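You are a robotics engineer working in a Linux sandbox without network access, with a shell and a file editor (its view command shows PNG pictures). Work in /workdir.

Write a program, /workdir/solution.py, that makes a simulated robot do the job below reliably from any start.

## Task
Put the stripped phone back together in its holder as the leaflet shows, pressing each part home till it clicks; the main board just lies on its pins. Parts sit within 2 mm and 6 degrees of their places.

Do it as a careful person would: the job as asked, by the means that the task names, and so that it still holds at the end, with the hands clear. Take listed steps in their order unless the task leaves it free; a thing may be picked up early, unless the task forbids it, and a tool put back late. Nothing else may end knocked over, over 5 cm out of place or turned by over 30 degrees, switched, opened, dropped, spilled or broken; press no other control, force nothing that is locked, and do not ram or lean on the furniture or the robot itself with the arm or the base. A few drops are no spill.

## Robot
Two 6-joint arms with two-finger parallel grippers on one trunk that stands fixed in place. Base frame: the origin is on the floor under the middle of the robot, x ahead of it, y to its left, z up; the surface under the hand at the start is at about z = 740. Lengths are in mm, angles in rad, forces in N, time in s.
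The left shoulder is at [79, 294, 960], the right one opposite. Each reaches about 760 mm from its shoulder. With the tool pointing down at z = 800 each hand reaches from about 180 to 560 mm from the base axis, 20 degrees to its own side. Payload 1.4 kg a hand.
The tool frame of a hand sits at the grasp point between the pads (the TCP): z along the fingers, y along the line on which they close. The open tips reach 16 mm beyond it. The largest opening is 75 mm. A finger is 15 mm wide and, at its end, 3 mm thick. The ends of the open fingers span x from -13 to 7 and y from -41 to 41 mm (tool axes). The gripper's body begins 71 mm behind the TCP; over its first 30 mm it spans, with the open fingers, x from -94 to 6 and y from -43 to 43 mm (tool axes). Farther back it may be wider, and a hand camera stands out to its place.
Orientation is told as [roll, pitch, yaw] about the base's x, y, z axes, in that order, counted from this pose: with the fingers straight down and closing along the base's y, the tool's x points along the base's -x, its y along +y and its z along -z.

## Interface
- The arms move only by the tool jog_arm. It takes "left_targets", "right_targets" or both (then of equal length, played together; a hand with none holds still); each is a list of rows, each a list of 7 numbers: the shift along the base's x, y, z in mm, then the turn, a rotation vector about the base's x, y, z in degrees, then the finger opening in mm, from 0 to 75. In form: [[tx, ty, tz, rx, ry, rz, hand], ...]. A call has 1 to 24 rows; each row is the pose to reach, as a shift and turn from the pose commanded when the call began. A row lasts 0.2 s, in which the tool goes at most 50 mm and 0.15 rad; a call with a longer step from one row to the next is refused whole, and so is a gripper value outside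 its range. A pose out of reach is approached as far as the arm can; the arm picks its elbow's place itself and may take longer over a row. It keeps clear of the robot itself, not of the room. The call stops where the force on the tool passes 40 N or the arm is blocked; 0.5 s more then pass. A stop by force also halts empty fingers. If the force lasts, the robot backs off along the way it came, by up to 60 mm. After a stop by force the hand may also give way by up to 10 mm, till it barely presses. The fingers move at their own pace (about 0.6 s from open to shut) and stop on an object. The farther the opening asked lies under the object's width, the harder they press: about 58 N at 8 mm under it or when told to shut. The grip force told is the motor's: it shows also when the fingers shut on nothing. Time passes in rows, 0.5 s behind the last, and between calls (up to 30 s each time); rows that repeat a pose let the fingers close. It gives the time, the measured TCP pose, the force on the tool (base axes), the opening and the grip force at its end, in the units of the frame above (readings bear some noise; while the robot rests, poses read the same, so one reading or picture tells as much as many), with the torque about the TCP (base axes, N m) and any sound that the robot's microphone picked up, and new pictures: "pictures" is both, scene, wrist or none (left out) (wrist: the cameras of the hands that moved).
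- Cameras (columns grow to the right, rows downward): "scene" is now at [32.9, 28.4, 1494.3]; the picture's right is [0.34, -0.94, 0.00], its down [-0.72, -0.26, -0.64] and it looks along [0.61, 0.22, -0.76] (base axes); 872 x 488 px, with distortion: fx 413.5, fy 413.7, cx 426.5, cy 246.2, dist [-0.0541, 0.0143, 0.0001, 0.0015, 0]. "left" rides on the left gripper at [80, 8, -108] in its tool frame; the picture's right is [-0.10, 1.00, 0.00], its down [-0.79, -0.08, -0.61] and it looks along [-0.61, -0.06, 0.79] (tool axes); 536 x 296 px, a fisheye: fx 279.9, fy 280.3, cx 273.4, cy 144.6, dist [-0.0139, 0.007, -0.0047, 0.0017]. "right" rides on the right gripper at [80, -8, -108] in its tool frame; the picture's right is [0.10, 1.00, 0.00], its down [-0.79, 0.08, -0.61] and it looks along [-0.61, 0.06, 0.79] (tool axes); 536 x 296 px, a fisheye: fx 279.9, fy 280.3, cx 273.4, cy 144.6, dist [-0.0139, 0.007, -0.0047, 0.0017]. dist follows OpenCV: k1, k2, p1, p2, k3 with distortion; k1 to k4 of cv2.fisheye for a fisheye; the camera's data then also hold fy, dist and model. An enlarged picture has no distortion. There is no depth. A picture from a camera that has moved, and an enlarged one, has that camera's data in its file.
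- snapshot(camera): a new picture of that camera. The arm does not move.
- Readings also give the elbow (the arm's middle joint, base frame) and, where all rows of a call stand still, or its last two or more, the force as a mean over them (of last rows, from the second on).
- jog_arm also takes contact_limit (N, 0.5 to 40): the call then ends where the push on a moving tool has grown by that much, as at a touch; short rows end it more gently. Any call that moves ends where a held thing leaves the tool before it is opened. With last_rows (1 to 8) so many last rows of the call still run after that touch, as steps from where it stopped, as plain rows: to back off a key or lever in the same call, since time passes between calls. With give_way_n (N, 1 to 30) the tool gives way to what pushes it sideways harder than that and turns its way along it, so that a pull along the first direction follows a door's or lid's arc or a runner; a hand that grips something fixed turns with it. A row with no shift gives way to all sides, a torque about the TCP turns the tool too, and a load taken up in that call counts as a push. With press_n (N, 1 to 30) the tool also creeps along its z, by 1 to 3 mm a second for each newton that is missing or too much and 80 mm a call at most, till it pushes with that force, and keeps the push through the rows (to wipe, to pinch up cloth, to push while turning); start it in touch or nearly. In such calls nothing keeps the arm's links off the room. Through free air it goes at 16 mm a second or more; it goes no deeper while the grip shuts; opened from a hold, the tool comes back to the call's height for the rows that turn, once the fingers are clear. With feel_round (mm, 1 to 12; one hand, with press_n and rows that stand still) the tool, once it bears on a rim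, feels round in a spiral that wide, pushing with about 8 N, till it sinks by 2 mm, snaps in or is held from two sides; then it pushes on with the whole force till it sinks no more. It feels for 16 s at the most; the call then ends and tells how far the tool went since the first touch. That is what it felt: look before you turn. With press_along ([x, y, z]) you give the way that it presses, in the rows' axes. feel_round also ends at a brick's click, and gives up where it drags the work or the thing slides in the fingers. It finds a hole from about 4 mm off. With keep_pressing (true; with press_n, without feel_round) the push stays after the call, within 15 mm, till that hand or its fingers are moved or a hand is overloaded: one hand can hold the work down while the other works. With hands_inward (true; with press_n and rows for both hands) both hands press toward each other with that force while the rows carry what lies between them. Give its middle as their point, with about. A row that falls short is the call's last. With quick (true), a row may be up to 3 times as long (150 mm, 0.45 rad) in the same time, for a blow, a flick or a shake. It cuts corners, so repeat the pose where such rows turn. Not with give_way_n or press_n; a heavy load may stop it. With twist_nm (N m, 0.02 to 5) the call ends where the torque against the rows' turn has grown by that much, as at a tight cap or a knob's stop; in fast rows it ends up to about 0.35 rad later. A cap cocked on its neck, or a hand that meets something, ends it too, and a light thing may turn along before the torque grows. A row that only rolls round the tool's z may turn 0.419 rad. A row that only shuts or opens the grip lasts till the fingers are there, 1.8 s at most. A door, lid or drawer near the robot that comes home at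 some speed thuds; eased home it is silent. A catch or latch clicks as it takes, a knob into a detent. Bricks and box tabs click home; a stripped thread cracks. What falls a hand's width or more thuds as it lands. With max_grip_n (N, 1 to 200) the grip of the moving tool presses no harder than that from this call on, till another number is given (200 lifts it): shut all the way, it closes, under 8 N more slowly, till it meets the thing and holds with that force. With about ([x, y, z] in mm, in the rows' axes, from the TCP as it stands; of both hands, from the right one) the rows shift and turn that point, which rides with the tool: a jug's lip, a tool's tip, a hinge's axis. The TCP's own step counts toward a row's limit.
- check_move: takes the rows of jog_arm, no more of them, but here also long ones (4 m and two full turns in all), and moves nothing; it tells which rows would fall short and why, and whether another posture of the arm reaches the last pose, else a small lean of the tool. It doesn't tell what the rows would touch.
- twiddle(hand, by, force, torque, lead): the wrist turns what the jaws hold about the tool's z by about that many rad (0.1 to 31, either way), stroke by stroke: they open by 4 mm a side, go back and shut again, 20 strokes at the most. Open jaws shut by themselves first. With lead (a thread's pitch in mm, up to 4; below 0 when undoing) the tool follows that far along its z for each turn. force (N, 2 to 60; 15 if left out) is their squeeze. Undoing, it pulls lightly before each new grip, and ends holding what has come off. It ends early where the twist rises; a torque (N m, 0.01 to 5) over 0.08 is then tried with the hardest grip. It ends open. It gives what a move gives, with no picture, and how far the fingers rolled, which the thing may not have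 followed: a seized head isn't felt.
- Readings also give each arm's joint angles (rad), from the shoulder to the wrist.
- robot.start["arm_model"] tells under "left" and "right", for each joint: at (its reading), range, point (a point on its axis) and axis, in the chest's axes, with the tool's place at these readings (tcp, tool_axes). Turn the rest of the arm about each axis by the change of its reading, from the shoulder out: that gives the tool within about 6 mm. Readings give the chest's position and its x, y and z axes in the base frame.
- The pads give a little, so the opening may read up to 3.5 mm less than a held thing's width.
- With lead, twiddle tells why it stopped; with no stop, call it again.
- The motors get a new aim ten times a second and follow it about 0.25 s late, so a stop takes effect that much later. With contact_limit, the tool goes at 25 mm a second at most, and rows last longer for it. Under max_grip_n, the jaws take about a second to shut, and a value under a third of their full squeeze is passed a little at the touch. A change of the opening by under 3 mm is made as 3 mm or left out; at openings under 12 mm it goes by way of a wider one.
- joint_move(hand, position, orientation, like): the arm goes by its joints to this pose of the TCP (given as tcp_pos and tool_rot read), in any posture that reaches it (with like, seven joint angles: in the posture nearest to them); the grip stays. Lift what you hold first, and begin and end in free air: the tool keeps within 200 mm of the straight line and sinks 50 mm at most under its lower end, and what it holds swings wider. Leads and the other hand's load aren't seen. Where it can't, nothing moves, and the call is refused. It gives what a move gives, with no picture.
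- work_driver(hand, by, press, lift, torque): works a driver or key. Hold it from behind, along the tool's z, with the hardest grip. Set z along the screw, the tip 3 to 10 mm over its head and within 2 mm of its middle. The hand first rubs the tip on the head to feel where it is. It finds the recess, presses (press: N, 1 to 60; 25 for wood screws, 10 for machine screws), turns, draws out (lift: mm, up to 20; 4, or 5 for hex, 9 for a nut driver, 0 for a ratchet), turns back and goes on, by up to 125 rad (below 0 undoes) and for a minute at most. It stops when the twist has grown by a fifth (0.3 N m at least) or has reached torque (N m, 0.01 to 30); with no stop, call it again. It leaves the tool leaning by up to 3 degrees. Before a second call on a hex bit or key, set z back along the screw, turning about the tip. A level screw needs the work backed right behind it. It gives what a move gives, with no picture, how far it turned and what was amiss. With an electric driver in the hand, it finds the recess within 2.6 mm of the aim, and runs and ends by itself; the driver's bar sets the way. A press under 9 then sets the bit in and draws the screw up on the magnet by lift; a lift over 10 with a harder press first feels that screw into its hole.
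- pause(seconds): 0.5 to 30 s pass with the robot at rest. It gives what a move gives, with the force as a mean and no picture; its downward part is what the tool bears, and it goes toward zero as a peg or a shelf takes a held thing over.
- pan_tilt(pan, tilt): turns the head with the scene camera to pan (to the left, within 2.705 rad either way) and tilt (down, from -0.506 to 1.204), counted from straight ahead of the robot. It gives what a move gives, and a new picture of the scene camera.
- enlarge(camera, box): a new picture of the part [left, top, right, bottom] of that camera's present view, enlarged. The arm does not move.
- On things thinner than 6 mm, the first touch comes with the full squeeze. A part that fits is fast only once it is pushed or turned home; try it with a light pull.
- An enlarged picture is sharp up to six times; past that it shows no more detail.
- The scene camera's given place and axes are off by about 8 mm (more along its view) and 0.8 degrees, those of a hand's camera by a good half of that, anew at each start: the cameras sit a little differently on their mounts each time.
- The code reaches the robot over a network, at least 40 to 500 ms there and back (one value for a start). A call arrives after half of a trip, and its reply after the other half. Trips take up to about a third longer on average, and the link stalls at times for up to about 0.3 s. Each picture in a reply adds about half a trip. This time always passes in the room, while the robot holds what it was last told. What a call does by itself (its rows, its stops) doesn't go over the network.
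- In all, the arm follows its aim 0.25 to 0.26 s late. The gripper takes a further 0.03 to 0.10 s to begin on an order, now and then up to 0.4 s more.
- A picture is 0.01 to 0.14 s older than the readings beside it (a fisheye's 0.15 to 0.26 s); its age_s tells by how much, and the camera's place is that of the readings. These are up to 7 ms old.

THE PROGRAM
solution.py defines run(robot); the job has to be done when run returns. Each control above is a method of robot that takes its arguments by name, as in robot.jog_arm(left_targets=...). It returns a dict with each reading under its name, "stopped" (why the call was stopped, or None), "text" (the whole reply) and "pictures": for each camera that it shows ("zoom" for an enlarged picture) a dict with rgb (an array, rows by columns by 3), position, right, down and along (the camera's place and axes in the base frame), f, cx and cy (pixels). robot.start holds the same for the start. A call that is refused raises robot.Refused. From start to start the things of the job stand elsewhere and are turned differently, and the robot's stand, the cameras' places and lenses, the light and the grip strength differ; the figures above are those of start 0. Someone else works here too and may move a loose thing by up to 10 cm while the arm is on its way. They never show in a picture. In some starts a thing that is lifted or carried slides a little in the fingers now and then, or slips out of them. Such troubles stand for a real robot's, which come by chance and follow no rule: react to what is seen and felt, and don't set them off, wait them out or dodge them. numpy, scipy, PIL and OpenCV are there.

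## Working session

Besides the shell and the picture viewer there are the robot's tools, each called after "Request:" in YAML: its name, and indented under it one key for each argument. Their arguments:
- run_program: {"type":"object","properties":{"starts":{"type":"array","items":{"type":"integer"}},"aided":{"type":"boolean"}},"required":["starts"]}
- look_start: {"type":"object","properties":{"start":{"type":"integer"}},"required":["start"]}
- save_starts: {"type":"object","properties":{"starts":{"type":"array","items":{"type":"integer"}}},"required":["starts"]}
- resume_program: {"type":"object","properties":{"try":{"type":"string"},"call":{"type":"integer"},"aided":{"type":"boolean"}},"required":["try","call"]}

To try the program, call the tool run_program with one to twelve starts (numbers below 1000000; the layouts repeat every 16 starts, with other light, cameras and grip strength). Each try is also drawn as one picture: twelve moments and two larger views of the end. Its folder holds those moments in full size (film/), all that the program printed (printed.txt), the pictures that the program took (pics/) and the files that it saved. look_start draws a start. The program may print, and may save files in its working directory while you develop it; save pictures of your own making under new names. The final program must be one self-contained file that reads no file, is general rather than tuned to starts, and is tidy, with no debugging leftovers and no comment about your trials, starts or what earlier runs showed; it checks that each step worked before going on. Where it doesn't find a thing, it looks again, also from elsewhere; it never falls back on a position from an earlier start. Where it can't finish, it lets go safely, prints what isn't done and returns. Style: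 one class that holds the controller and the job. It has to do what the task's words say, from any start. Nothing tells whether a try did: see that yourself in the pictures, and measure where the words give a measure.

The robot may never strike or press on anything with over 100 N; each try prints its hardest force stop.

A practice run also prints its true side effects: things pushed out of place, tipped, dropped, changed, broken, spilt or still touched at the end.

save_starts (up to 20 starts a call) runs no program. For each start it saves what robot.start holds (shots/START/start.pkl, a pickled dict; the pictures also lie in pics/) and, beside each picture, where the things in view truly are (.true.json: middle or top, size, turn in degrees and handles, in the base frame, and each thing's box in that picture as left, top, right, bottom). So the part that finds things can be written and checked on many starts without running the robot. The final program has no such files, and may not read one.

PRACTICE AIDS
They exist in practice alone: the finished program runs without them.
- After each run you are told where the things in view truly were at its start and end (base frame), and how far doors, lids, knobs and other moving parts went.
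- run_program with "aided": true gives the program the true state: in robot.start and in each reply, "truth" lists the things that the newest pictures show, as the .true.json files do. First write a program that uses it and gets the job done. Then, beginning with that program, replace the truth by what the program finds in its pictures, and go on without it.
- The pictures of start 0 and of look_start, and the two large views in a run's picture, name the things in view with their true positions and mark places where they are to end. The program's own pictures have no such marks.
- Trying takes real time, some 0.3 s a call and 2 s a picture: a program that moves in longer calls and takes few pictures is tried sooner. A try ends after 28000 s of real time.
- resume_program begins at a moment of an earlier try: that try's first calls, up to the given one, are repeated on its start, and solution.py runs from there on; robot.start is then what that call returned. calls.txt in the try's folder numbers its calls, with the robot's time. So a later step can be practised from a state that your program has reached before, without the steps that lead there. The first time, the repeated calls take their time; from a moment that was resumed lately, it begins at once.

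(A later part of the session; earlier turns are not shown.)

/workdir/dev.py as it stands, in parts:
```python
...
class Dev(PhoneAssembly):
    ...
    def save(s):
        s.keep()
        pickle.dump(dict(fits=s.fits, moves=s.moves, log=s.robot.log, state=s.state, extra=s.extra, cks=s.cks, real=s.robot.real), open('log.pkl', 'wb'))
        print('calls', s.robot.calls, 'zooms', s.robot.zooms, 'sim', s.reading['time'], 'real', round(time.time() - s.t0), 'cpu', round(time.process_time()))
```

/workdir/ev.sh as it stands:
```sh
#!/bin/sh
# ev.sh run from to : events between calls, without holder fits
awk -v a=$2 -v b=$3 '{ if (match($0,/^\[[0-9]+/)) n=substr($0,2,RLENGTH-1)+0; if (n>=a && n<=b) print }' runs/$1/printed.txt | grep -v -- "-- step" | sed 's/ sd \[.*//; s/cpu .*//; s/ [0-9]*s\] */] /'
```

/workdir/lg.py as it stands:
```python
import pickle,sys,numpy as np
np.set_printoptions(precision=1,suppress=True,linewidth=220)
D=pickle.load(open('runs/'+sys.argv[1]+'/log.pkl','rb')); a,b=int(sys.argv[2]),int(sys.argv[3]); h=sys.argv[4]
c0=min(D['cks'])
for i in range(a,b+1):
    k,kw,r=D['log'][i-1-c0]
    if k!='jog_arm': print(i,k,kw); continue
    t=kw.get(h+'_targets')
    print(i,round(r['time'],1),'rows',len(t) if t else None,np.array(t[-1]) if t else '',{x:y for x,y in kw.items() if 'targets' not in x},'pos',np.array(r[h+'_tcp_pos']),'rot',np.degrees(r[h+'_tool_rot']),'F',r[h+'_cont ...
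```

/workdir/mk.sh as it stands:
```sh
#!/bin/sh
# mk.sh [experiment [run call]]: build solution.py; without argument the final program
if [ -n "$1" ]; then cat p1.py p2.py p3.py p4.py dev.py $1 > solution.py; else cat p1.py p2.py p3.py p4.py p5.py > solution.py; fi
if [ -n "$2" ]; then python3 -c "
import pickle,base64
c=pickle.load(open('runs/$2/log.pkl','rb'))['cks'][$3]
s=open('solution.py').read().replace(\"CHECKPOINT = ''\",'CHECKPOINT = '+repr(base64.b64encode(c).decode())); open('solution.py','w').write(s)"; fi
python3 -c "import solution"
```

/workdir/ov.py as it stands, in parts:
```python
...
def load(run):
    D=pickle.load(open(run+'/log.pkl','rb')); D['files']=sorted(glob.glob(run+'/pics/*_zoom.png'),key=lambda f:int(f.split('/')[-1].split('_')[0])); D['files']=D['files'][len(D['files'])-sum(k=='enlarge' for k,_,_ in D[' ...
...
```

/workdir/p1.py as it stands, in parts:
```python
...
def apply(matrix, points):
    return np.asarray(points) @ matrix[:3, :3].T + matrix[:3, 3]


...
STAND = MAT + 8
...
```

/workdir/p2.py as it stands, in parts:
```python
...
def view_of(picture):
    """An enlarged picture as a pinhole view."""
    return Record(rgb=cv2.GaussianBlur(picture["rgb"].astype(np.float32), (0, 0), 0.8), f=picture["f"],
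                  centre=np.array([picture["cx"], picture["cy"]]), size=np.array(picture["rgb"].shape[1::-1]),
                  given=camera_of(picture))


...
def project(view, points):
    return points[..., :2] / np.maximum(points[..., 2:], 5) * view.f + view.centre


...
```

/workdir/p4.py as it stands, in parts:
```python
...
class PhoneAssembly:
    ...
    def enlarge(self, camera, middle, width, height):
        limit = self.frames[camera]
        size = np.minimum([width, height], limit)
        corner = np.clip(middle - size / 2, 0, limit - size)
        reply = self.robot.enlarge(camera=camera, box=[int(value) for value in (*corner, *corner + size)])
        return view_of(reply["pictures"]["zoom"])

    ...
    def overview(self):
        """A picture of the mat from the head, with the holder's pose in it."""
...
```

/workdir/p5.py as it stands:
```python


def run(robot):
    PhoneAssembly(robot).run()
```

View /workdir/pics/v.png

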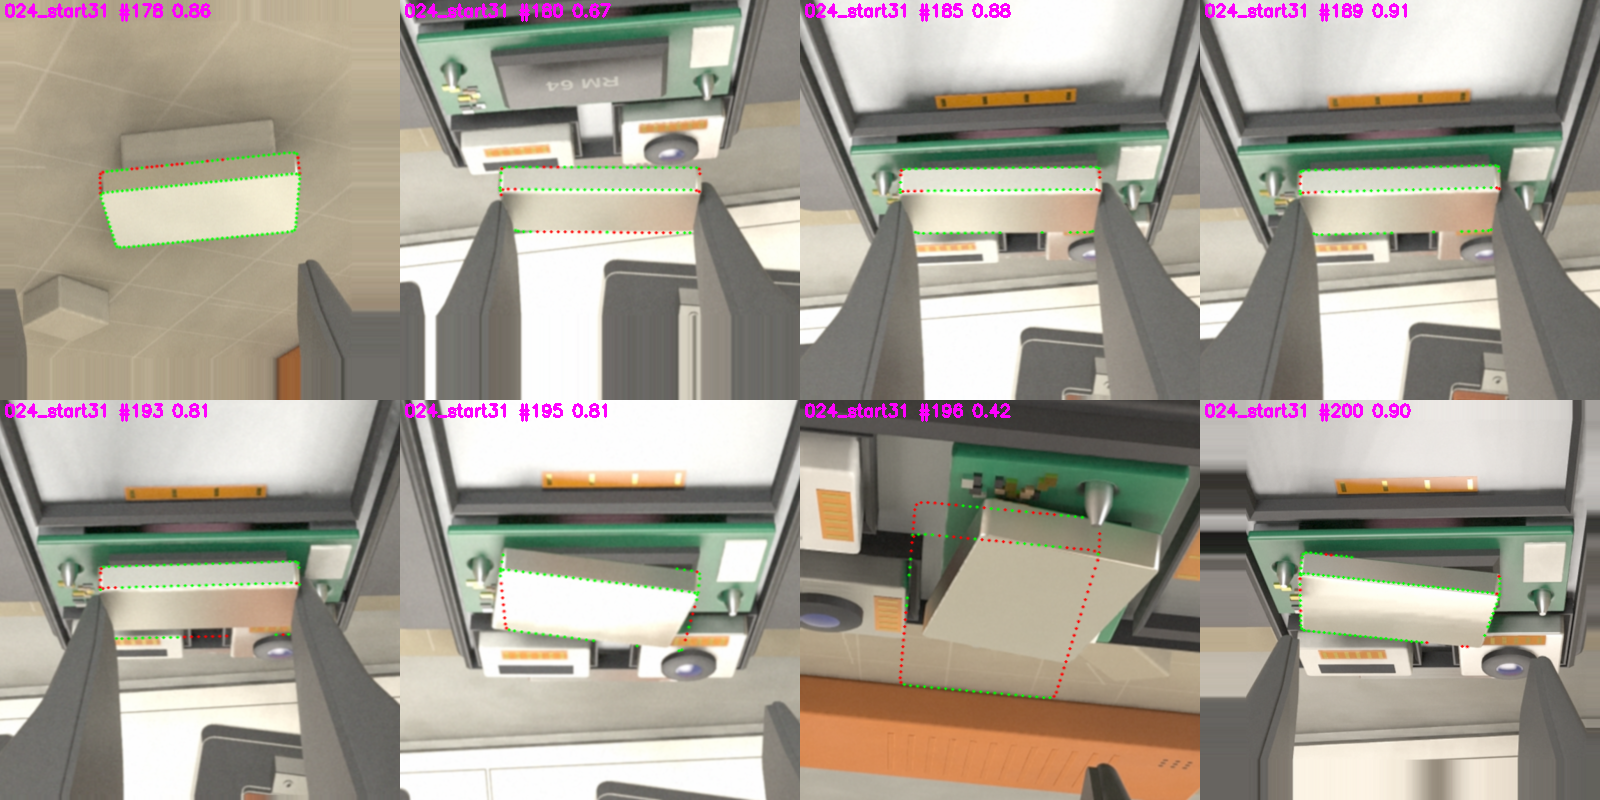

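```bash
cd /workdir && for s in 024_start20 024_start26 024_start30 022_start0 022_start3 022_start8 022_start14; do echo == $s; awk '/PLAN shield/{f=1} /PLAN batt/{f=0} f' runs/$s/printed.txt | grep -E "PLAN|seen|down|HEARD|INSP|With" | sed 's/ [0-9]*s\] */] /; s/cpu.*//' | cut -c1-130 | head -14; done
```

```text
== 024_start20
[273] PLAN shield right 0 34 0.80 from [-104.4 6.0 -22.5 0.0 0.0 30.0] to [0.0 28.0 4.0 0.0 0.0 0.0] 
[295] seen [-6.9 3.1 14.8 2.2 5.2 1.7] (true [560.0, -19.0, 798.0] -89.00 5 [795.0, 802.0])
[301] seen [0.1 0.7 8.6 1.8 3.5 1.3] (true [558.0, -25.0, 792.0] -89.00 3 [789.0, 795.0])
[307] down [1.0 0.4 -1.2 2.6 1.6 0.7] [-8.1, -5.0, 6.0]
[309] seen [-0.3 1.1 0.9 1.8 1.2 -0.0] (true [558.0, -25.0, 784.0] -90.00 2 [782.0, 787.0])
[312] seen [-1.0 2.4 6.6 1.8 1.8 0.3] (true [560.0, -24.0, 790.0] -90.00 2 [787.0, 792.0])
[316] down [0.9 0.7 -0.8 1.2 1.4 0.1] [-6.6, -3.2, 6.1]
[318] seen [-0.4 1.2 0.9 1.7 1.1 -0.3] (true [559.0, -25.0, 784.0] -90.00 2 [782.0, 787.0])
[321] seen [-1.1 2.3 6.5 2.1 1.7 0.3] (true [560.0, -24.0, 790.0] -90.00 2 [787.0, 792.0])
[328] down [0.6 0.3 -0.7 1.4 1.0 0.9] [-8.4, -4.9, 5.7]
[330] seen [-0.2 0.6 1.0 1.5 0.9 0.4] (true [558.0, -25.0, 784.0] -89.00 1 [782.0, 787.0])
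[335] INSPECTED [-0.2 0.8 0.8 0.8 -0.0 0.3] (0.86 0.92) (true [558.0, -25.0, 784.0] -89.00 0 [782.0, 786.0])
[337] down [0.6 1.3 -1.5 1.9 -3.1 0.3] [-7.1, -5.7, 6.8]
[338] HEARD snap
== 024_start26
[877] PLAN shield right 0 30 0.71 from [-104.4 6.0 -22.5 -0.0 -0.0 30.0] to [0.0 28.0 4.0 0.0 0.0 0.0] 
[904] seen [-4.8 -2.2 9.4 0.1 -1.5 1.2] (true [557.0, -20.0, 792.0] -89.00 1 [790.0, 794.0])
[911] seen [-0.6 2.2 8.1 1.3 -1.8 0.2] (true [561.0, -24.0, 791.0] -90.00 1 [788.0, 793.0])
[917] down [0.0 -0.5 -1.8 -0.1 -1.0 0.1] [-8.4, -4.6, 6.3]
[919] seen [-0.3 0.5 1.4 -0.1 -0.7 0.0] (true [560.0, -24.0, 784.0] -90.00 0 [782.0, 786.0])
[925] INSPECTED [-0.5 0.6 1.0 0.4 -0.0 -1.0] (0.88 1.06) (true [559.0, -24.0, 784.0] -91.00 0 [782.0, 786.0])
[930] down [-0.1 0.2 -3.2 -0.7 -0.3 6.0] [-9.3, -5.6, 5.6]
[931] HEARD snap
== 024_start30
[376] PLAN shield right 0 26 0.61 from [-105.6 6.0 -22.5 0.0 -0.0 30.0] to [0.0 28.0 4.0 0.0 0.0 0.0] 
[396] seen [-4.8 5.9 22.6 2.3 5.4 0.7] (true [563.0, -70.0, 806.0] -89.00 6 [802.0, 810.0])
[401] seen [-1.7 0.9 9.8 1.4 2.6 0.6] (true [559.0, -73.0, 793.0] -89.00 3 [790.0, 796.0])
[405] down [-0.4 -0.4 0.5 0.9 1.7 0.8] [-3.6, -1.9, 6.3]
[407] seen [0.4 0.4 2.8 1.0 1.9 0.8] (true [559.0, -75.0, 786.0] -89.00 2 [783.0, 788.0])
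[411] INSPECTED [0.8 0.8 0.9 0.6 0.0 -1.1] (1.11 1.00) (true [559.0, -76.0, 784.0] -91.00 0 [782.0, 786.0])
[416] down [-0.8 -0.1 -1.4 0.9 -2.3 2.3] [-5.1, -2.4, 5.1]
[417] HEARD snap
== 022_start0
== 022_start3
[401] PLAN shield right 0 30 0.79 from [-104.4 6.0 -22.5 0.0 -0.0 30.0] to [0.0 28.0 4.0 0.0 0.0 0.0] 
[425] seen [-6.7 1.6 15.4 2.0 4.5 0.4] (true [559.0, -19.0, 799.0] -88.00 6 [795.0, 802.0])
[430] seen [0.1 1.4 7.8 1.4 3.3 0.5] (true [559.0, -25.0, 791.0] -89.00 4 [788.0, 794.0])
[438] down [0.7 0.5 -1.4 1.8 1.1 1.2] [-3.2, -2.4, 8.5]
[440] seen [-0.2 0.0 1.2 0.8 1.2 1.7] (true [558.0, -25.0, 784.0] -88.00 2 [782.0, 787.0])
[441] down [0.3 0.3 -0.9 0.7 0.9 1.7] [-4.8, -2.2, 7.2]
[447] INSPECTED [0.8 0.9 0.9 0.3 0.5 -0.4] (1.05 1.13) (true [559.0, -26.0, 784.0] -91.00 0 [782.0, 786.0])
[450] down [-0.2 0.6 -1.9 3.8 -1.9 -2.6] [-7.3, -4.9, 6.2]
[451] HEARD snap
== 022_start8
== 022_start14
[390] PLAN shield right 0 30 0.79 from [-105.6 6.0 -22.5 0.0 0.0 30.0] to [0.0 28.0 4.0 0.0 0.0 0.0] 
[406] seen [-7.3 6.7 20.8 4.0 -3.3 1.0] (true [564.0, -68.0, 804.0] -89.00 5 [801.0, 808.0])
[412] seen [0.7 1.8 8.6 -0.4 -1.6 -0.6] (true [560.0, -76.0, 792.0] -91.00 2 [789.0, 794.0])
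[419] down [0.1 0.5 -0.4 -1.1 -2.2 0.5] [-8.6, -5.5, 7.3]
[424] seen [-1.3 1.6 8.1 0.8 -2.8 0.3] (true [561.0, -74.0, 790.0] -90.00 2 [788.0, 793.0])
[426] seen [-1.0 2.0 7.7 -0.1 -2.3 0.2] (true [561.0, -74.0, 790.0] -90.00 2 [788.0, 793.0])
[432] down [0.4 -0.1 0.4 -1.5 -1.2 -0.5] [-4.3, -2.2, 5.7]
With the shield: it is not clear how it sits in the fingers.
[440] seen [-2.9 1.9 11.9 1.7 0.4 -0.0] (true [561.0, -72.0, 795.0] -90.00 2 [792.0, 797.0])
[443] seen [-0.7 2.2 9.0 0.9 0.2 -0.2] (true [561.0, -74.0, 792.0] -91.00 1 [790.0, 794.0])
[446] down [0.1 0.0 0.5 -0.2 0.0 0.0] [-3.7, -1.6, 6.8]
[448] seen [-0.9 0.2 2.4 0.0 0.3 0.4] (true [559.0, -74.0, 785.0] -90.00 1 [783.0, 787.0])
[449] down [-0.8 0.0 0.7 -0.1 -0.0 0.4] [-5.2, -2.1, 7.1]
[455] INSPECTED [-1.3 -2.4 0.6 11.9 -2.6 15.2] (6.75 3.46) (true [555.0, -74.0, 784.0] -74.00 11 [780.0, 789.0])
```

```bash
cd /workdir && cat > tr.py <<'E'
# tr.py run a b word: truth of a thing per call
import pickle,sys
D=pickle.load(open('runs/'+sys.argv[1]+'/log.pkl','rb')); c0=min(D['cks']); last=None
for i in range(int(sys.argv[2]),int(sys.argv[3])+1):
    k,kw,r=D['log'][i-1-c0]
    t=[(x['centre'],x['yaw'],x.get('tilt'),x['foot_top_z']) for x in r.get('truth') or [] if any(w in x['name'] for w in sys.argv[4:])]
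    if t and t!=last: print(i,k,*t); last=t
E
python3 lg.py 024_start31 786 793 left | cut -c1-200; python3 tr.py 024_start31 786 830 shield; python3 lg.py 022_start14 448 455 right | cut -c1-200;  python3 tr.py 022_start14 446 456 shield; ./ev.sh 024_start31 814 850 | cut -c1-150
```

```text
786 972.6 rows 1 [-0.   0.2 -0.   0.2  0.  -0.   0. ] {} pos [557.1 -27.6 807.5] rot [ -3.4 -34.4   0.1] F [0.7, -0.5, 1.1] open 29.3 20.1   real 1.3
787 975.5 rows 12 [-10.3   7.9 -42.2   2.5   3.4   0.    0. ] {} pos [557.6 -26.5 801.7] rot [ -2.9 -34.2  -0.2] F [-10.2, 7.9, 6.3] open 29.5 20.3   real 6.2
788 976.4 rows 1 [11.  -6.5 36.4 -2.1 -3.3 -0.   0. ] {} pos [558.2 -26.8 804.2] rot [ -3.  -34.4  -0.2] F [4.2, -4.1, 2.8] open 29.5 19.7   real 3.0
789 enlarge {'camera': 'left', 'box': [211, 34, 350, 173]}
790 978.2 rows 3 [ 0.   0.   0.  -0.  -0.  -0.  33.7] {} pos [558.9 -28.9 804.7] rot [ -3.4 -34.8   0. ] F [5.6, -4.6, 2.1] open 33.2 0.1   real 4.3
791 979.6 rows 4 [ 6.  -5.8 26.3 -1.8 -2.5 -0.1 33.7] {} pos [563.  -32.2 825. ] rot [ -4.8 -36.4   0.8] F [1.8, -2.0, -0.1] open 33.4 0.1   real 2.9
792 980.9 rows 1 [-0.6  0.1 -3.   0.2  0.3  0.  60. ] {} pos [562.8 -32.5 824.7] rot [ -4.8 -36.4   0.8] F [0.2, 0.2, 0.0] open 60.5 0.0   real 1.4
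793 enlarge {'camera': 'left', 'box': [228, 0, 362, 133]}
786 jog_arm ([559.0, -25.0, 788.0], -89.0, 4, [786.0, 791.0])
787 jog_arm ([559.0, -25.0, 785.0], -89.0, 4, [782.0, 788.0])
790 jog_arm ([559.0, -26.0, 785.0], -88.0, 3, [782.0, 788.0])
791 jog_arm ([560.0, -28.0, 785.0], -100.0, 3, [782.0, 788.0])
811 jog_arm ([560.0, -28.0, 785.0], -99.0, 3, [782.0, 788.0])
812 jog_arm ([560.0, -28.0, 785.0], -99.0, 6, [781.0, 788.0])
815 jog_arm ([560.0, -28.0, 785.0], -100.0, 4, [782.0, 788.0])
817 jog_arm ([558.0, -28.0, 786.0], -89.0, 2, [784.0, 789.0])
818 jog_arm ([559.0, -28.0, 787.0], -89.0, 2, [784.0, 789.0])
820 jog_arm ([558.0, -25.0, 788.0], -89.0, 1, [785.0, 790.0])
821 jog_arm ([559.0, -26.0, 788.0], -89.0, 1, [785.0, 790.0])
822 jog_arm ([560.0, -25.0, 789.0], -90.0, 1, [787.0, 791.0])
825 jog_arm ([560.0, -24.0, 789.0], -90.0, 0, [787.0, 791.0])
827 jog_arm ([560.0, -25.0, 784.0], -90.0, 1, [782.0, 786.0])
830 jog_arm ([564.0, -22.0, 785.0], -84.0, 8, [781.0, 788.0])
448 enlarge {'camera': 'right', 'box': [220, 50, 344, 173]}
449 801.7 rows 12 [ -8.7  -3.9 -28.5  -1.4   2.9   0.    0. ] {} pos [555.9 -69.4 803.2] rot [  8.4 -31.3  -5.9] F [-5.2, -2.1, 7.1] open 29.2 21.3   real 8.9
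450 803.6 rows 5 [-46.6 -21.4 -56.   -4.8  10.4   0.6   0. ] {} pos [554.7 -70.4 798.7] rot [  8.  -30.7  -5.6] F [-7.4, -2.7, 19.2] open 29.2 21.0   real 4.4
451 805.5 rows 5 [-12.6  -5.8 -12.3  -1.2   2.6   0.1   0. ] {} pos [554.1 -69.7 798. ] rot [  7.7 -30.7  -5.4] F [-4.4, -1.0, 21.3] open 29.2 21.1   real 4.0
452 807.4 rows 5 [ 66.2  31.2  91.8   6.7 -15.2  -0.5   0. ] {} pos [556.6 -69.4 804.3] rot [  7.9 -31.4  -5.7] F [-0.4, 0.1, 4.0] open 29.2 21.0   real 6.3
453 809.1 rows 3 [ 0.   0.   0.  -0.  -0.  -0.  34.2] {} pos [557.7 -68.1 805.5] rot [  8.3 -31.7  -5.8] F [2.5, 1.4, 1.0] open 34.2 0.0   real 4.3
454 810.9 rows 4 [ 8.8  4.1 28.6  1.4 -3.1 -0.1 34.2] {} pos [561.9 -65.7 825.2] rot [  9.6 -33.4  -6.4] F [1.9, 0.3, 0.3] open 34.2 0.0   real 4.3
455 enlarge {'camera': 'right', 'box': [212, 14, 333, 136]}
446 jog_arm ([559.0, -74.0, 785.0], -90.0, 1, [783.0, 787.0])
450 jog_arm ([559.0, -74.0, 785.0], -90.0, 0, [783.0, 787.0])
451 jog_arm ([559.0, -74.0, 785.0], -90.0, 1, [783.0, 787.0])
453 jog_arm ([559.0, -74.0, 784.0], -90.0, 1, [782.0, 787.0])
454 jog_arm ([555.0, -74.0, 784.0], -74.0, 11, [780.0, 789.0])
[814] lined 5 [0.1 0.3 0.4 -2.7 3.8 -0.3]
[816] gripped [(29.7, 6.5), (29.3, 20.1)] [-0.1 0.4 0.5 -2.8 3.8 -0.3]
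[819] fit#201 H 0.81 377 [0.3 0.2 -0.2 0.1 -0.2 -0.2]
[819] fit#202 shield 0.97 90 [0.1 -0.2 -0.5 -2.0 -2.7 0.6]
[819] seen [3.2 -0.4 3.7 0.2 -2.2 0.3] (true [559.0, -28.0, 787.0] -89.00 2 [784.0, 789.0])
[823] lined 4 [-1.3 0.7 4.2 0.5 -1.0 -0.6]
[824] fit#203 H 0.82 335 [-1.0 -0.5 -0.1 -0.0 0.0 0.0]
[824] fit#204 shield 0.97 101 [-0.0 -0.0 0.0 0.1 0.2 0.7]
[824] seen [-0.3 1.2 6.4 0.6 -0.8 0.1] (true [560.0, -25.0, 789.0] -90.00 1 [787.0, 791.0])
[826] lined 2 [-0.6 1.3 4.6 0.6 -0.6 -0.2]
[827] down [0.5 0.5 -0.9 0.2 -0.9 -0.3] [-7.4, -5.2, 6.7]
[829] fit#205 H 0.85 360 [1.0 0.3 -0.2 0.1 -0.1 -0.1]
[829] fit#206 shield 0.95 94 [-0.1 0.2 -0.1 0.1 0.1 0.0]
[829] seen [-0.5 1.0 1.1 0.4 -0.7 -0.2] (true [560.0, -25.0, 784.0] -90.00 1 [782.0, 786.0])
[830] STOPPED stopped in row 4 (right hand): the held thing left the tool; the commanded pose is now the measured one [60.5, 0.0]
With the shield: it has slipped out of the fingers.
[834] fit#207 H 0.78 365 [1.5 -6.3 8.2 -1.0 -0.5 0.5]
[834] FOUND shield [-1.9 31.3 6.5 0.0 0.0 -0.2] (true [564.0, -22.0, 785.0] -84.00 8 [781.0, 788.0])
[834] PLAN shield right 0 26 0.66 from [-1.9 31.3 6.5 0.0 0.0 -0.2] to [0.0 28.0 4.0 0.0 0.0 0.0] 
[838] fit#208 shield 0.41 75 [-5.1 0.4 -4.3 -14.7 1.8 1.2]
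[838] fit#209 shield 0.39 77 [2.5 0.5 0.6 -0.0 1.6 -0.6]
[838] fit#210 shield 0.57 35 [0.4 4.5 -3.3 -18.4 -2.0 -9.3]
With the shield: it is not where it was.
[842] fit#211 H 0.76 364 [1.5 -6.4 8.3 -1.0 -0.5 0.5]
[842] FOUND shield [3.3 -62.1 6.0 0.0 0.0 0.0] (true [564.0, -22.0, 785.0] -84.00 8 [781.0, 788.0])
[842] PLAN shield left 0 34 0.80 from [3.3 -62.1 6.0 0.0 0.0 0.0] to [0.0 28.0 4.0 0.0 0.0 0.0] 
[845] fit#212 shield 0.44 91 [1.0 -0.0 1.8 6.1 4.7 0.9]
[845] fit#213 shield 0.38 77 [1.3 -8.4 5.2 3.0 -1.0 5.2]
[845] fit#214 shield 0.62 68 [-1.2 5.1 -5.7 6.4 -4.2 3.2]
With the shield: it is not where it was.
[848] fit#215 H 0.77 364 [1.5 -6.4 8.3 -1.0 -0.5 0.5]
[848] FOUND shield [-38.4 -72.4 -18.0 -0.0 -0.0 -90.0] (true [564.0, -22.0, 785.0] -84.00 8 [781.0, 788.0])
[848] PLAN shield right 0 26 1.45 from [-38.4 -72.4 -18.0 0.0 0.0 90.0] to [0.0 28.0 4.0 0.0 0.0 0.0] 
```

```bash
cd /workdir && cp p4.py p4_v5.py && cp p2.py p2_v5.py && cp p1.py p1_v5.py && cat > x4.py <<'E'


def run(robot):
    job = Dev(robot)
    try:
        view, holder = job.overview()
        job.extra.append(holder)
        for x in (-135, 135):
            scale = job.reading['pictures']['scene']['f'] / holder[2, 3]
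            scene = view_of(job.reading['pictures']['scene'])
            job.enlarge('scene', project(scene, apply(holder, [x, 0, STAND])), 380 * scale, 215 * scale)
    finally:
        job.save()
E
./mk.sh x4.py
```

```text
(no output)
```

Request:
run_program:
  starts: [32,33,34,35,36,37,38,39,40,41,42,43]
  aided: true

```text
start 32: the program ran to its end; ended at 11 s after 6 calls; force stops 0; side effects: none; picture: runs/025_start32/film.png
truly, at the start (base frame, mm): main board middle [464.0, 155.0, 756.0], turned -80.0 degrees; processor shield middle [535.0, 80.0, 756.0], turned -58.0 degrees; camera unit middle [595.0, 80.0, 758.0], turned -108.0 degrees; earpiece unit middle [600.0, -130.0, 757.0], turned -78.0 degrees; charging port unit middle [540.0, -133.0, 757.0], turned -160.0 degrees; loudspeaker unit middle [480.0, -130.0, 757.0], turned -65.0 degrees; vibration motor middle [475.0, 80.0, 757.0], turned -90.0 degrees; slim battery middle [560.0, -210.0, 757.0], turned -106.0 degrees; back cover middle [578.0, 165.0, 751.0], turned -90.0 degrees; clamped phone frame middle [530.0, -25.0, 765.0], turned -90.0 degrees; beige job board middle [530.0, -25.0, 748.0], turned -90.0 degrees
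truly, at the end (base frame, mm): main board middle [464.0, 155.0, 756.0], turned -80.0 degrees; processor shield middle [535.0, 80.0, 756.0], turned -58.0 degrees; camera unit middle [595.0, 80.0, 758.0], turned -108.0 degrees; earpiece unit middle [600.0, -130.0, 757.0], turned -78.0 degrees; charging port unit middle [540.0, -133.0, 757.0], turned -160.0 degrees; loudspeaker unit middle [480.0, -130.0, 757.0], turned -65.0 degrees; vibration motor middle [475.0, 80.0, 757.0], turned -90.0 degrees; slim battery middle [560.0, -210.0, 757.0], turned -106.0 degrees; back cover middle [578.0, 165.0, 751.0], turned -90.0 degrees
[4 6s]     fit#0 H 0.87 376 [0.4 -12.7 13.4 0.6 0.1 0.8] sd [0.05 0.62 0.88]
calls 6 zooms 3 sim 6.2 real 25 cpu 3

start 33: the program ran to its end; ended at 9 s after 6 calls; force stops 0; side effects: none; picture: runs/025_start33/film.png
truly, at the start (base frame, mm): main board middle [464.0, 155.0, 756.0], turned -80.0 degrees; processor shield middle [535.0, 80.0, 756.0], turned -58.0 degrees; camera unit middle [595.0, 80.0, 758.0], turned -108.0 degrees; earpiece unit middle [600.0, -130.0, 757.0], turned -78.0 degrees; charging port unit middle [540.0, -133.0, 757.0], turned -160.0 degrees; loudspeaker unit middle [480.0, -130.0, 757.0], turned -65.0 degrees; vibration motor middle [475.0, 80.0, 757.0], turned -90.0 degrees; slim battery middle [560.0, -210.0, 757.0], turned -106.0 degrees; back cover middle [578.0, 165.0, 751.0], turned -90.0 degrees; clamped phone frame middle [530.0, -25.0, 765.0], turned -90.0 degrees; beige job board middle [530.0, -25.0, 748.0], turned -90.0 degrees
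truly, at the end (base frame, mm): main board middle [464.0, 155.0, 756.0], turned -80.0 degrees; processor shield middle [535.0, 80.0, 756.0], turned -58.0 degrees; camera unit middle [595.0, 80.0, 758.0], turned -108.0 degrees; earpiece unit middle [600.0, -130.0, 757.0], turned -78.0 degrees; charging port unit middle [540.0, -133.0, 757.0], turned -160.0 degrees; loudspeaker unit middle [480.0, -130.0, 757.0], turned -65.0 degrees; vibration motor middle [475.0, 80.0, 757.0], turned -90.0 degrees; slim battery middle [560.0, -210.0, 757.0], turned -106.0 degrees; back cover middle [578.0, 165.0, 751.0], turned -90.0 degrees
[4 6s]     fit#0 H 0.84 369 [1.8 -6.3 6.5 0.1 -0.4 -0.4] sd [0.04 0.64 0.93]
calls 6 zooms 3 sim 5.6 real 19 cpu 3

start 34: the program ran to its end; ended at 9 s after 6 calls; force stops 0; side effects: none; picture: runs/025_start34/film.png
truly, at the start (base frame, mm): main board middle [464.0, 155.0, 756.0], turned -80.0 degrees; processor shield middle [535.0, 80.0, 756.0], turned -58.0 degrees; camera unit middle [595.0, 80.0, 758.0], turned -108.0 degrees; earpiece unit middle [600.0, -130.0, 757.0], turned -78.0 degrees; charging port unit middle [540.0, -133.0, 757.0], turned -160.0 degrees; loudspeaker unit middle [480.0, -130.0, 757.0], turned -65.0 degrees; vibration motor middle [475.0, 80.0, 757.0], turned -90.0 degrees; slim battery middle [560.0, -210.0, 757.0], turned -106.0 degrees; back cover middle [578.0, 165.0, 751.0], turned -90.0 degrees; clamped phone frame middle [530.0, -25.0, 765.0], turned -90.0 degrees; beige job board middle [530.0, -25.0, 748.0], turned -90.0 degrees
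truly, at the end (base frame, mm): main board middle [464.0, 155.0, 756.0], turned -80.0 degrees; processor shield middle [535.0, 80.0, 756.0], turned -58.0 degrees; camera unit middle [595.0, 80.0, 758.0], turned -108.0 degrees; earpiece unit middle [600.0, -130.0, 757.0], turned -78.0 degrees; charging port unit middle [540.0, -133.0, 757.0], turned -160.0 degrees; loudspeaker unit middle [480.0, -130.0, 757.0], turned -65.0 degrees; vibration motor middle [475.0, 80.0, 757.0], turned -90.0 degrees; slim battery middle [560.0, -210.0, 757.0], turned -106.0 degrees; back cover middle [578.0, 165.0, 751.0], turned -90.0 degrees
[4 6s]     fit#0 H 0.89 376 [-0.0 -7.7 9.0 -0.1 0.0 0.6] sd [0.05 0.58 0.84]
calls 6 zooms 3 sim 5.5 real 16 cpu 3

start 35: the program ran to its end; ended at 8 s after 6 calls; force stops 0; side effects: none; picture: runs/025_start35/film.png
truly, at the start (base frame, mm): main board middle [464.0, 155.0, 756.0], turned -80.0 degrees; processor shield middle [535.0, 80.0, 756.0], turned -58.0 degrees; camera unit middle [595.0, 80.0, 758.0], turned -108.0 degrees; earpiece unit middle [600.0, -130.0, 757.0], turned -78.0 degrees; charging port unit middle [540.0, -133.0, 757.0], turned -160.0 degrees; loudspeaker unit middle [480.0, -130.0, 757.0], turned -65.0 degrees; vibration motor middle [475.0, 80.0, 757.0], turned -90.0 degrees; slim battery middle [560.0, -210.0, 757.0], turned -106.0 degrees; back cover middle [578.0, 165.0, 751.0], turned -90.0 degrees; clamped phone frame middle [530.0, -25.0, 765.0], turned -90.0 degrees; beige job board middle [530.0, -25.0, 748.0], turned -90.0 degrees
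truly, at the end (base frame, mm): main board middle [464.0, 155.0, 756.0], turned -80.0 degrees; processor shield middle [535.0, 80.0, 756.0], turned -58.0 degrees; camera unit middle [595.0, 80.0, 758.0], turned -108.0 degrees; earpiece unit middle [600.0, -130.0, 757.0], turned -78.0 degrees; charging port unit middle [540.0, -133.0, 757.0], turned -160.0 degrees; loudspeaker unit middle [480.0, -130.0, 757.0], turned -65.0 degrees; vibration motor middle [475.0, 80.0, 757.0], turned -90.0 degrees; slim battery middle [560.0, -210.0, 757.0], turned -106.0 degrees; back cover middle [578.0, 165.0, 751.0], turned -90.0 degrees
[4 5s]     fit#0 H 0.81 377 [1.1 -12.8 14.8 0.6 0.2 -0.6] sd [0.06 0.66 0.95]
calls 6 zooms 3 sim 5.4 real 22 cpu 3

start 36: the program ran to its end; ended at 10 s after 6 calls; force stops 0; side effects: none; picture: runs/025_start36/film.png
truly, at the start (base frame, mm): main board middle [464.0, 155.0, 756.0], turned -80.0 degrees; processor shield middle [535.0, 80.0, 756.0], turned -58.0 degrees; camera unit middle [595.0, 80.0, 758.0], turned -108.0 degrees; earpiece unit middle [600.0, -130.0, 757.0], turned -78.0 degrees; charging port unit middle [540.0, -133.0, 757.0], turned -160.0 degrees; loudspeaker unit middle [480.0, -130.0, 757.0], turned -65.0 degrees; vibration motor middle [475.0, 80.0, 757.0], turned -90.0 degrees; slim battery middle [560.0, -210.0, 757.0], turned -106.0 degrees; back cover middle [578.0, 165.0, 751.0], turned -90.0 degrees; clamped phone frame middle [530.0, -25.0, 765.0], turned -90.0 degrees; beige job board middle [530.0, -25.0, 748.0], turned -90.0 degrees
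truly, at the end (base frame, mm): main board middle [464.0, 155.0, 756.0], turned -80.0 degrees; processor shield middle [535.0, 80.0, 756.0], turned -58.0 degrees; camera unit middle [595.0, 80.0, 758.0], turned -108.0 degrees; earpiece unit middle [600.0, -130.0, 757.0], turned -78.0 degrees; charging port unit middle [540.0, -133.0, 757.0], turned -160.0 degrees; loudspeaker unit middle [480.0, -130.0, 757.0], turned -65.0 degrees; vibration motor middle [475.0, 80.0, 757.0], turned -90.0 degrees; slim battery middle [560.0, -210.0, 757.0], turned -106.0 degrees; back cover middle [578.0, 165.0, 751.0], turned -90.0 degrees
[4 7s]     fit#0 H 0.85 378 [0.4 -15.5 21.2 -0.3 0.6 -0.3] sd [0.05 0.62 0.89]
calls 6 zooms 3 sim 7.0 real 19 cpu 3

start 37: the program ran to its end; ended at 9 s after 6 calls; force stops 0; side effects: none; picture: runs/025_start37/film.png
truly, at the start (base frame, mm): main board middle [464.0, 155.0, 756.0], turned -80.0 degrees; processor shield middle [535.0, 80.0, 756.0], turned -58.0 degrees; camera unit middle [595.0, 80.0, 758.0], turned -108.0 degrees; earpiece unit middle [600.0, -130.0, 757.0], turned -78.0 degrees; charging port unit middle [540.0, -133.0, 757.0], turned -160.0 degrees; loudspeaker unit middle [480.0, -130.0, 757.0], turned -65.0 degrees; vibration motor middle [475.0, 80.0, 757.0], turned -90.0 degrees; slim battery middle [560.0, -210.0, 757.0], turned -106.0 degrees; back cover middle [578.0, 165.0, 751.0], turned -90.0 degrees; clamped phone frame middle [530.0, -25.0, 765.0], turned -90.0 degrees; beige job board middle [530.0, -25.0, 748.0], turned -90.0 degrees
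truly, at the end (base frame, mm): main board middle [464.0, 155.0, 756.0], turned -80.0 degrees; processor shield middle [535.0, 80.0, 756.0], turned -58.0 degrees; camera unit middle [595.0, 80.0, 758.0], turned -108.0 degrees; earpiece unit middle [600.0, -130.0, 757.0], turned -78.0 degrees; charging port unit middle [540.0, -133.0, 757.0], turned -160.0 degrees; loudspeaker unit middle [480.0, -130.0, 757.0], turned -65.0 degrees; vibration motor middle [475.0, 80.0, 757.0], turned -90.0 degrees; slim battery middle [560.0, -210.0, 757.0], turned -106.0 degrees; back cover middle [578.0, 165.0, 751.0], turned -90.0 degrees
[4 6s]     fit#0 H 0.88 365 [1.1 -3.4 1.7 -0.1 -0.4 0.4] sd [0.05 0.61 0.88]
calls 6 zooms 3 sim 5.8 real 21 cpu 3

start 38: the program ran to its end; ended at 11 s after 6 calls; force stops 0; side effects: none; picture: runs/025_start38/film.png
truly, at the start (base frame, mm): main board middle [464.0, 155.0, 756.0], turned -80.0 degrees; processor shield middle [535.0, 80.0, 756.0], turned -58.0 degrees; camera unit middle [595.0, 80.0, 758.0], turned -108.0 degrees; earpiece unit middle [600.0, -130.0, 757.0], turned -78.0 degrees; charging port unit middle [540.0, -133.0, 757.0], turned -160.0 degrees; loudspeaker unit middle [480.0, -130.0, 757.0], turned -65.0 degrees; vibration motor middle [475.0, 80.0, 757.0], turned -90.0 degrees; slim battery middle [560.0, -210.0, 757.0], turned -106.0 degrees; back cover middle [578.0, 165.0, 751.0], turned -90.0 degrees; clamped phone frame middle [530.0, -25.0, 765.0], turned -90.0 degrees; beige job board middle [530.0, -25.0, 748.0], turned -90.0 degrees
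truly, at the end (base frame, mm): main board middle [464.0, 155.0, 756.0], turned -80.0 degrees; processor shield middle [535.0, 80.0, 756.0], turned -58.0 degrees; camera unit middle [595.0, 80.0, 758.0], turned -108.0 degrees; earpiece unit middle [600.0, -130.0, 757.0], turned -78.0 degrees; charging port unit middle [540.0, -133.0, 757.0], turned -160.0 degrees; loudspeaker unit middle [480.0, -130.0, 757.0], turned -65.0 degrees; vibration motor middle [475.0, 80.0, 757.0], turned -90.0 degrees; slim battery middle [560.0, -210.0, 757.0], turned -106.0 degrees; back cover middle [578.0, 165.0, 751.0], turned -90.0 degrees
[4 6s]     fit#0 H 0.85 376 [-0.7 -17.5 22.2 0.2 0.4 -0.1] sd [0.06 0.65 0.91]
calls 6 zooms 3 sim 6.2 real 24 cpu 3

start 39: the program ran to its end; ended at 7 s after 6 calls; force stops 0; side effects: none; picture: runs/025_start39/film.png
truly, at the start (base frame, mm): main board middle [464.0, 155.0, 756.0], turned -80.0 degrees; processor shield middle [535.0, 80.0, 756.0], turned -58.0 degrees; camera unit middle [595.0, 80.0, 758.0], turned -108.0 degrees; earpiece unit middle [600.0, -130.0, 757.0], turned -78.0 degrees; charging port unit middle [540.0, -133.0, 757.0], turned -160.0 degrees; loudspeaker unit middle [480.0, -130.0, 757.0], turned -65.0 degrees; vibration motor middle [475.0, 80.0, 757.0], turned -90.0 degrees; slim battery middle [560.0, -210.0, 757.0], turned -106.0 degrees; back cover middle [578.0, 165.0, 751.0], turned -90.0 degrees; clamped phone frame middle [530.0, -25.0, 765.0], turned -90.0 degrees; beige job board middle [530.0, -25.0, 748.0], turned -90.0 degrees
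truly, at the end (base frame, mm): main board middle [464.0, 155.0, 756.0], turned -80.0 degrees; processor shield middle [535.0, 80.0, 756.0], turned -58.0 degrees; camera unit middle [595.0, 80.0, 758.0], turned -108.0 degrees; earpiece unit middle [600.0, -130.0, 757.0], turned -78.0 degrees; charging port unit middle [540.0, -133.0, 757.0], turned -160.0 degrees; loudspeaker unit middle [480.0, -130.0, 757.0], turned -65.0 degrees; vibration motor middle [475.0, 80.0, 757.0], turned -90.0 degrees; slim battery middle [560.0, -210.0, 757.0], turned -106.0 degrees; back cover middle [578.0, 165.0, 751.0], turned -90.0 degrees
[4 5s]     fit#0 H 0.79 367 [-0.2 -4.3 4.7 -0.3 0.5 0.5] sd [0.05 0.67 0.96]
calls 6 zooms 3 sim 5.0 real 15 cpu 3

start 40: the program ran to its end; ended at 9 s after 6 calls; force stops 0; side effects: none; picture: runs/025_start40/film.png
truly, at the start (base frame, mm): main board middle [464.0, 155.0, 756.0], turned -80.0 degrees; processor shield middle [535.0, 80.0, 756.0], turned -58.0 degrees; camera unit middle [595.0, 80.0, 758.0], turned -108.0 degrees; earpiece unit middle [600.0, -130.0, 757.0], turned -78.0 degrees; charging port unit middle [540.0, -133.0, 757.0], turned -160.0 degrees; loudspeaker unit middle [480.0, -130.0, 757.0], turned -65.0 degrees; vibration motor middle [475.0, 80.0, 757.0], turned -90.0 degrees; slim battery middle [560.0, -210.0, 757.0], turned -106.0 degrees; back cover middle [566.0, 185.0, 751.0], turned 12.0 degrees; clamped phone frame middle [530.0, -25.0, 765.0], turned -90.0 degrees; beige job board middle [530.0, -25.0, 748.0], turned -90.0 degrees
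truly, at the end (base frame, mm): main board middle [464.0, 155.0, 756.0], turned -80.0 degrees; processor shield middle [535.0, 80.0, 756.0], turned -58.0 degrees; camera unit middle [595.0, 80.0, 758.0], turned -108.0 degrees; earpiece unit middle [600.0, -130.0, 757.0], turned -78.0 degrees; charging port unit middle [540.0, -133.0, 757.0], turned -160.0 degrees; loudspeaker unit middle [480.0, -130.0, 757.0], turned -65.0 degrees; vibration motor middle [475.0, 80.0, 757.0], turned -90.0 degrees; slim battery middle [560.0, -210.0, 757.0], turned -106.0 degrees; back cover middle [566.0, 185.0, 751.0], turned 12.0 degrees
[4 5s]     fit#0 H 0.88 374 [0.1 -6.7 8.1 -0.7 -0.2 -0.4] sd [0.05 0.59 0.86]
calls 6 zooms 3 sim 5.4 real 22 cpu 3

start 41: the program ran to its end; ended at 8 s after 6 calls; force stops 0; side effects: none; picture: runs/025_start41/film.png
truly, at the start (base frame, mm): main board middle [464.0, 155.0, 756.0], turned -80.0 degrees; processor shield middle [535.0, 80.0, 756.0], turned -58.0 degrees; camera unit middle [595.0, 80.0, 758.0], turned -108.0 degrees; earpiece unit middle [600.0, -130.0, 757.0], turned -78.0 degrees; charging port unit middle [540.0, -133.0, 757.0], turned -160.0 degrees; loudspeaker unit middle [480.0, -130.0, 757.0], turned -65.0 degrees; vibration motor middle [475.0, 80.0, 757.0], turned -90.0 degrees; slim battery middle [560.0, -210.0, 757.0], turned -106.0 degrees; back cover middle [578.0, 165.0, 751.0], turned -90.0 degrees; clamped phone frame middle [530.0, -25.0, 765.0], turned -90.0 degrees; beige job board middle [530.0, -25.0, 748.0], turned -90.0 degrees
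truly, at the end (base frame, mm): main board middle [464.0, 155.0, 756.0], turned -80.0 degrees; processor shield middle [535.0, 80.0, 756.0], turned -58.0 degrees; camera unit middle [595.0, 80.0, 758.0], turned -108.0 degrees; earpiece unit middle [600.0, -130.0, 757.0], turned -78.0 degrees; charging port unit middle [540.0, -133.0, 757.0], turned -160.0 degrees; loudspeaker unit middle [480.0, -130.0, 757.0], turned -65.0 degrees; vibration motor middle [475.0, 80.0, 757.0], turned -90.0 degrees; slim battery middle [560.0, -210.0, 757.0], turned -106.0 degrees; back cover middle [578.0, 165.0, 751.0], turned -90.0 degrees
[4 5s]     fit#0 H 0.86 376 [1.0 -10.0 13.2 -1.1 -0.7 0.6] sd [0.05 0.61 0.88]
calls 6 zooms 3 sim 5.2 real 18 cpu 3

start 42: the program ran to its end; ended at 8 s after 6 calls; force stops 0; side effects: none; picture: runs/025_start42/film.png
truly, at the start (base frame, mm): main board middle [464.0, 155.0, 756.0], turned -80.0 degrees; processor shield middle [535.0, 80.0, 756.0], turned -58.0 degrees; camera unit middle [595.0, 80.0, 758.0], turned -108.0 degrees; earpiece unit middle [600.0, -130.0, 757.0], turned -78.0 degrees; charging port unit middle [540.0, -133.0, 757.0], turned -160.0 degrees; loudspeaker unit middle [480.0, -130.0, 757.0], turned -65.0 degrees; vibration motor middle [475.0, 80.0, 757.0], turned -90.0 degrees; slim battery middle [560.0, -210.0, 757.0], turned -106.0 degrees; back cover middle [583.0, 187.0, 751.0], turned -56.0 degrees; clamped phone frame middle [530.0, -25.0, 765.0], turned -90.0 degrees; beige job board middle [530.0, -25.0, 748.0], turned -90.0 degrees
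truly, at the end (base frame, mm): main board middle [464.0, 155.0, 756.0], turned -80.0 degrees; processor shield middle [535.0, 80.0, 756.0], turned -58.0 degrees; camera unit middle [595.0, 80.0, 758.0], turned -108.0 degrees; earpiece unit middle [600.0, -130.0, 757.0], turned -78.0 degrees; charging port unit middle [540.0, -133.0, 757.0], turned -160.0 degrees; loudspeaker unit middle [480.0, -130.0, 757.0], turned -65.0 degrees; vibration motor middle [475.0, 80.0, 757.0], turned -90.0 degrees; slim battery middle [560.0, -210.0, 757.0], turned -106.0 degrees; back cover middle [583.0, 187.0, 751.0], turned -56.0 degrees
[4 5s]     fit#0 H 0.87 376 [-0.4 -13.4 15.7 0.7 -0.6 -0.6] sd [0.04 0.61 0.88]
calls 6 zooms 3 sim 5.3 real 22 cpu 3

start 43: the program ran to its end; ended at 11 s after 6 calls; force stops 0; side effects: none; picture: runs/025_start43/film.png
truly, at the start (base frame, mm): main board middle [464.0, 155.0, 756.0], turned -80.0 degrees; processor shield middle [535.0, 80.0, 756.0], turned -58.0 degrees; camera unit middle [595.0, 80.0, 758.0], turned -108.0 degrees; earpiece unit middle [600.0, -130.0, 757.0], turned -78.0 degrees; charging port unit middle [540.0, -133.0, 757.0], turned -160.0 degrees; loudspeaker unit middle [480.0, -130.0, 757.0], turned -65.0 degrees; vibration motor middle [475.0, 80.0, 757.0], turned -90.0 degrees; slim battery middle [560.0, -210.0, 757.0], turned -106.0 degrees; back cover middle [578.0, 165.0, 751.0], turned -90.0 degrees; clamped phone frame middle [530.0, -25.0, 765.0], turned -90.0 degrees; beige job board middle [530.0, -25.0, 748.0], turned -90.0 degrees
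truly, at the end (base frame, mm): main board middle [464.0, 155.0, 756.0], turned -80.0 degrees; processor shield middle [535.0, 80.0, 756.0], turned -58.0 degrees; camera unit middle [595.0, 80.0, 758.0], turned -108.0 degrees; earpiece unit middle [600.0, -130.0, 757.0], turned -78.0 degrees; charging port unit middle [540.0, -133.0, 757.0], turned -160.0 degrees; loudspeaker unit middle [480.0, -130.0, 757.0], turned -65.0 degrees; vibration motor middle [475.0, 80.0, 757.0], turned -90.0 degrees; slim battery middle [560.0, -210.0, 757.0], turned -106.0 degrees; back cover middle [578.0, 165.0, 751.0], turned -90.0 degrees
[4 6s]     fit#0 H 0.82 376 [0.1 -12.0 15.0 -0.2 0.1 0.3] sd [0.05 0.63 0.9 ]
calls 6 zooms 3 sim 6.2 real 24 cpu 3
```

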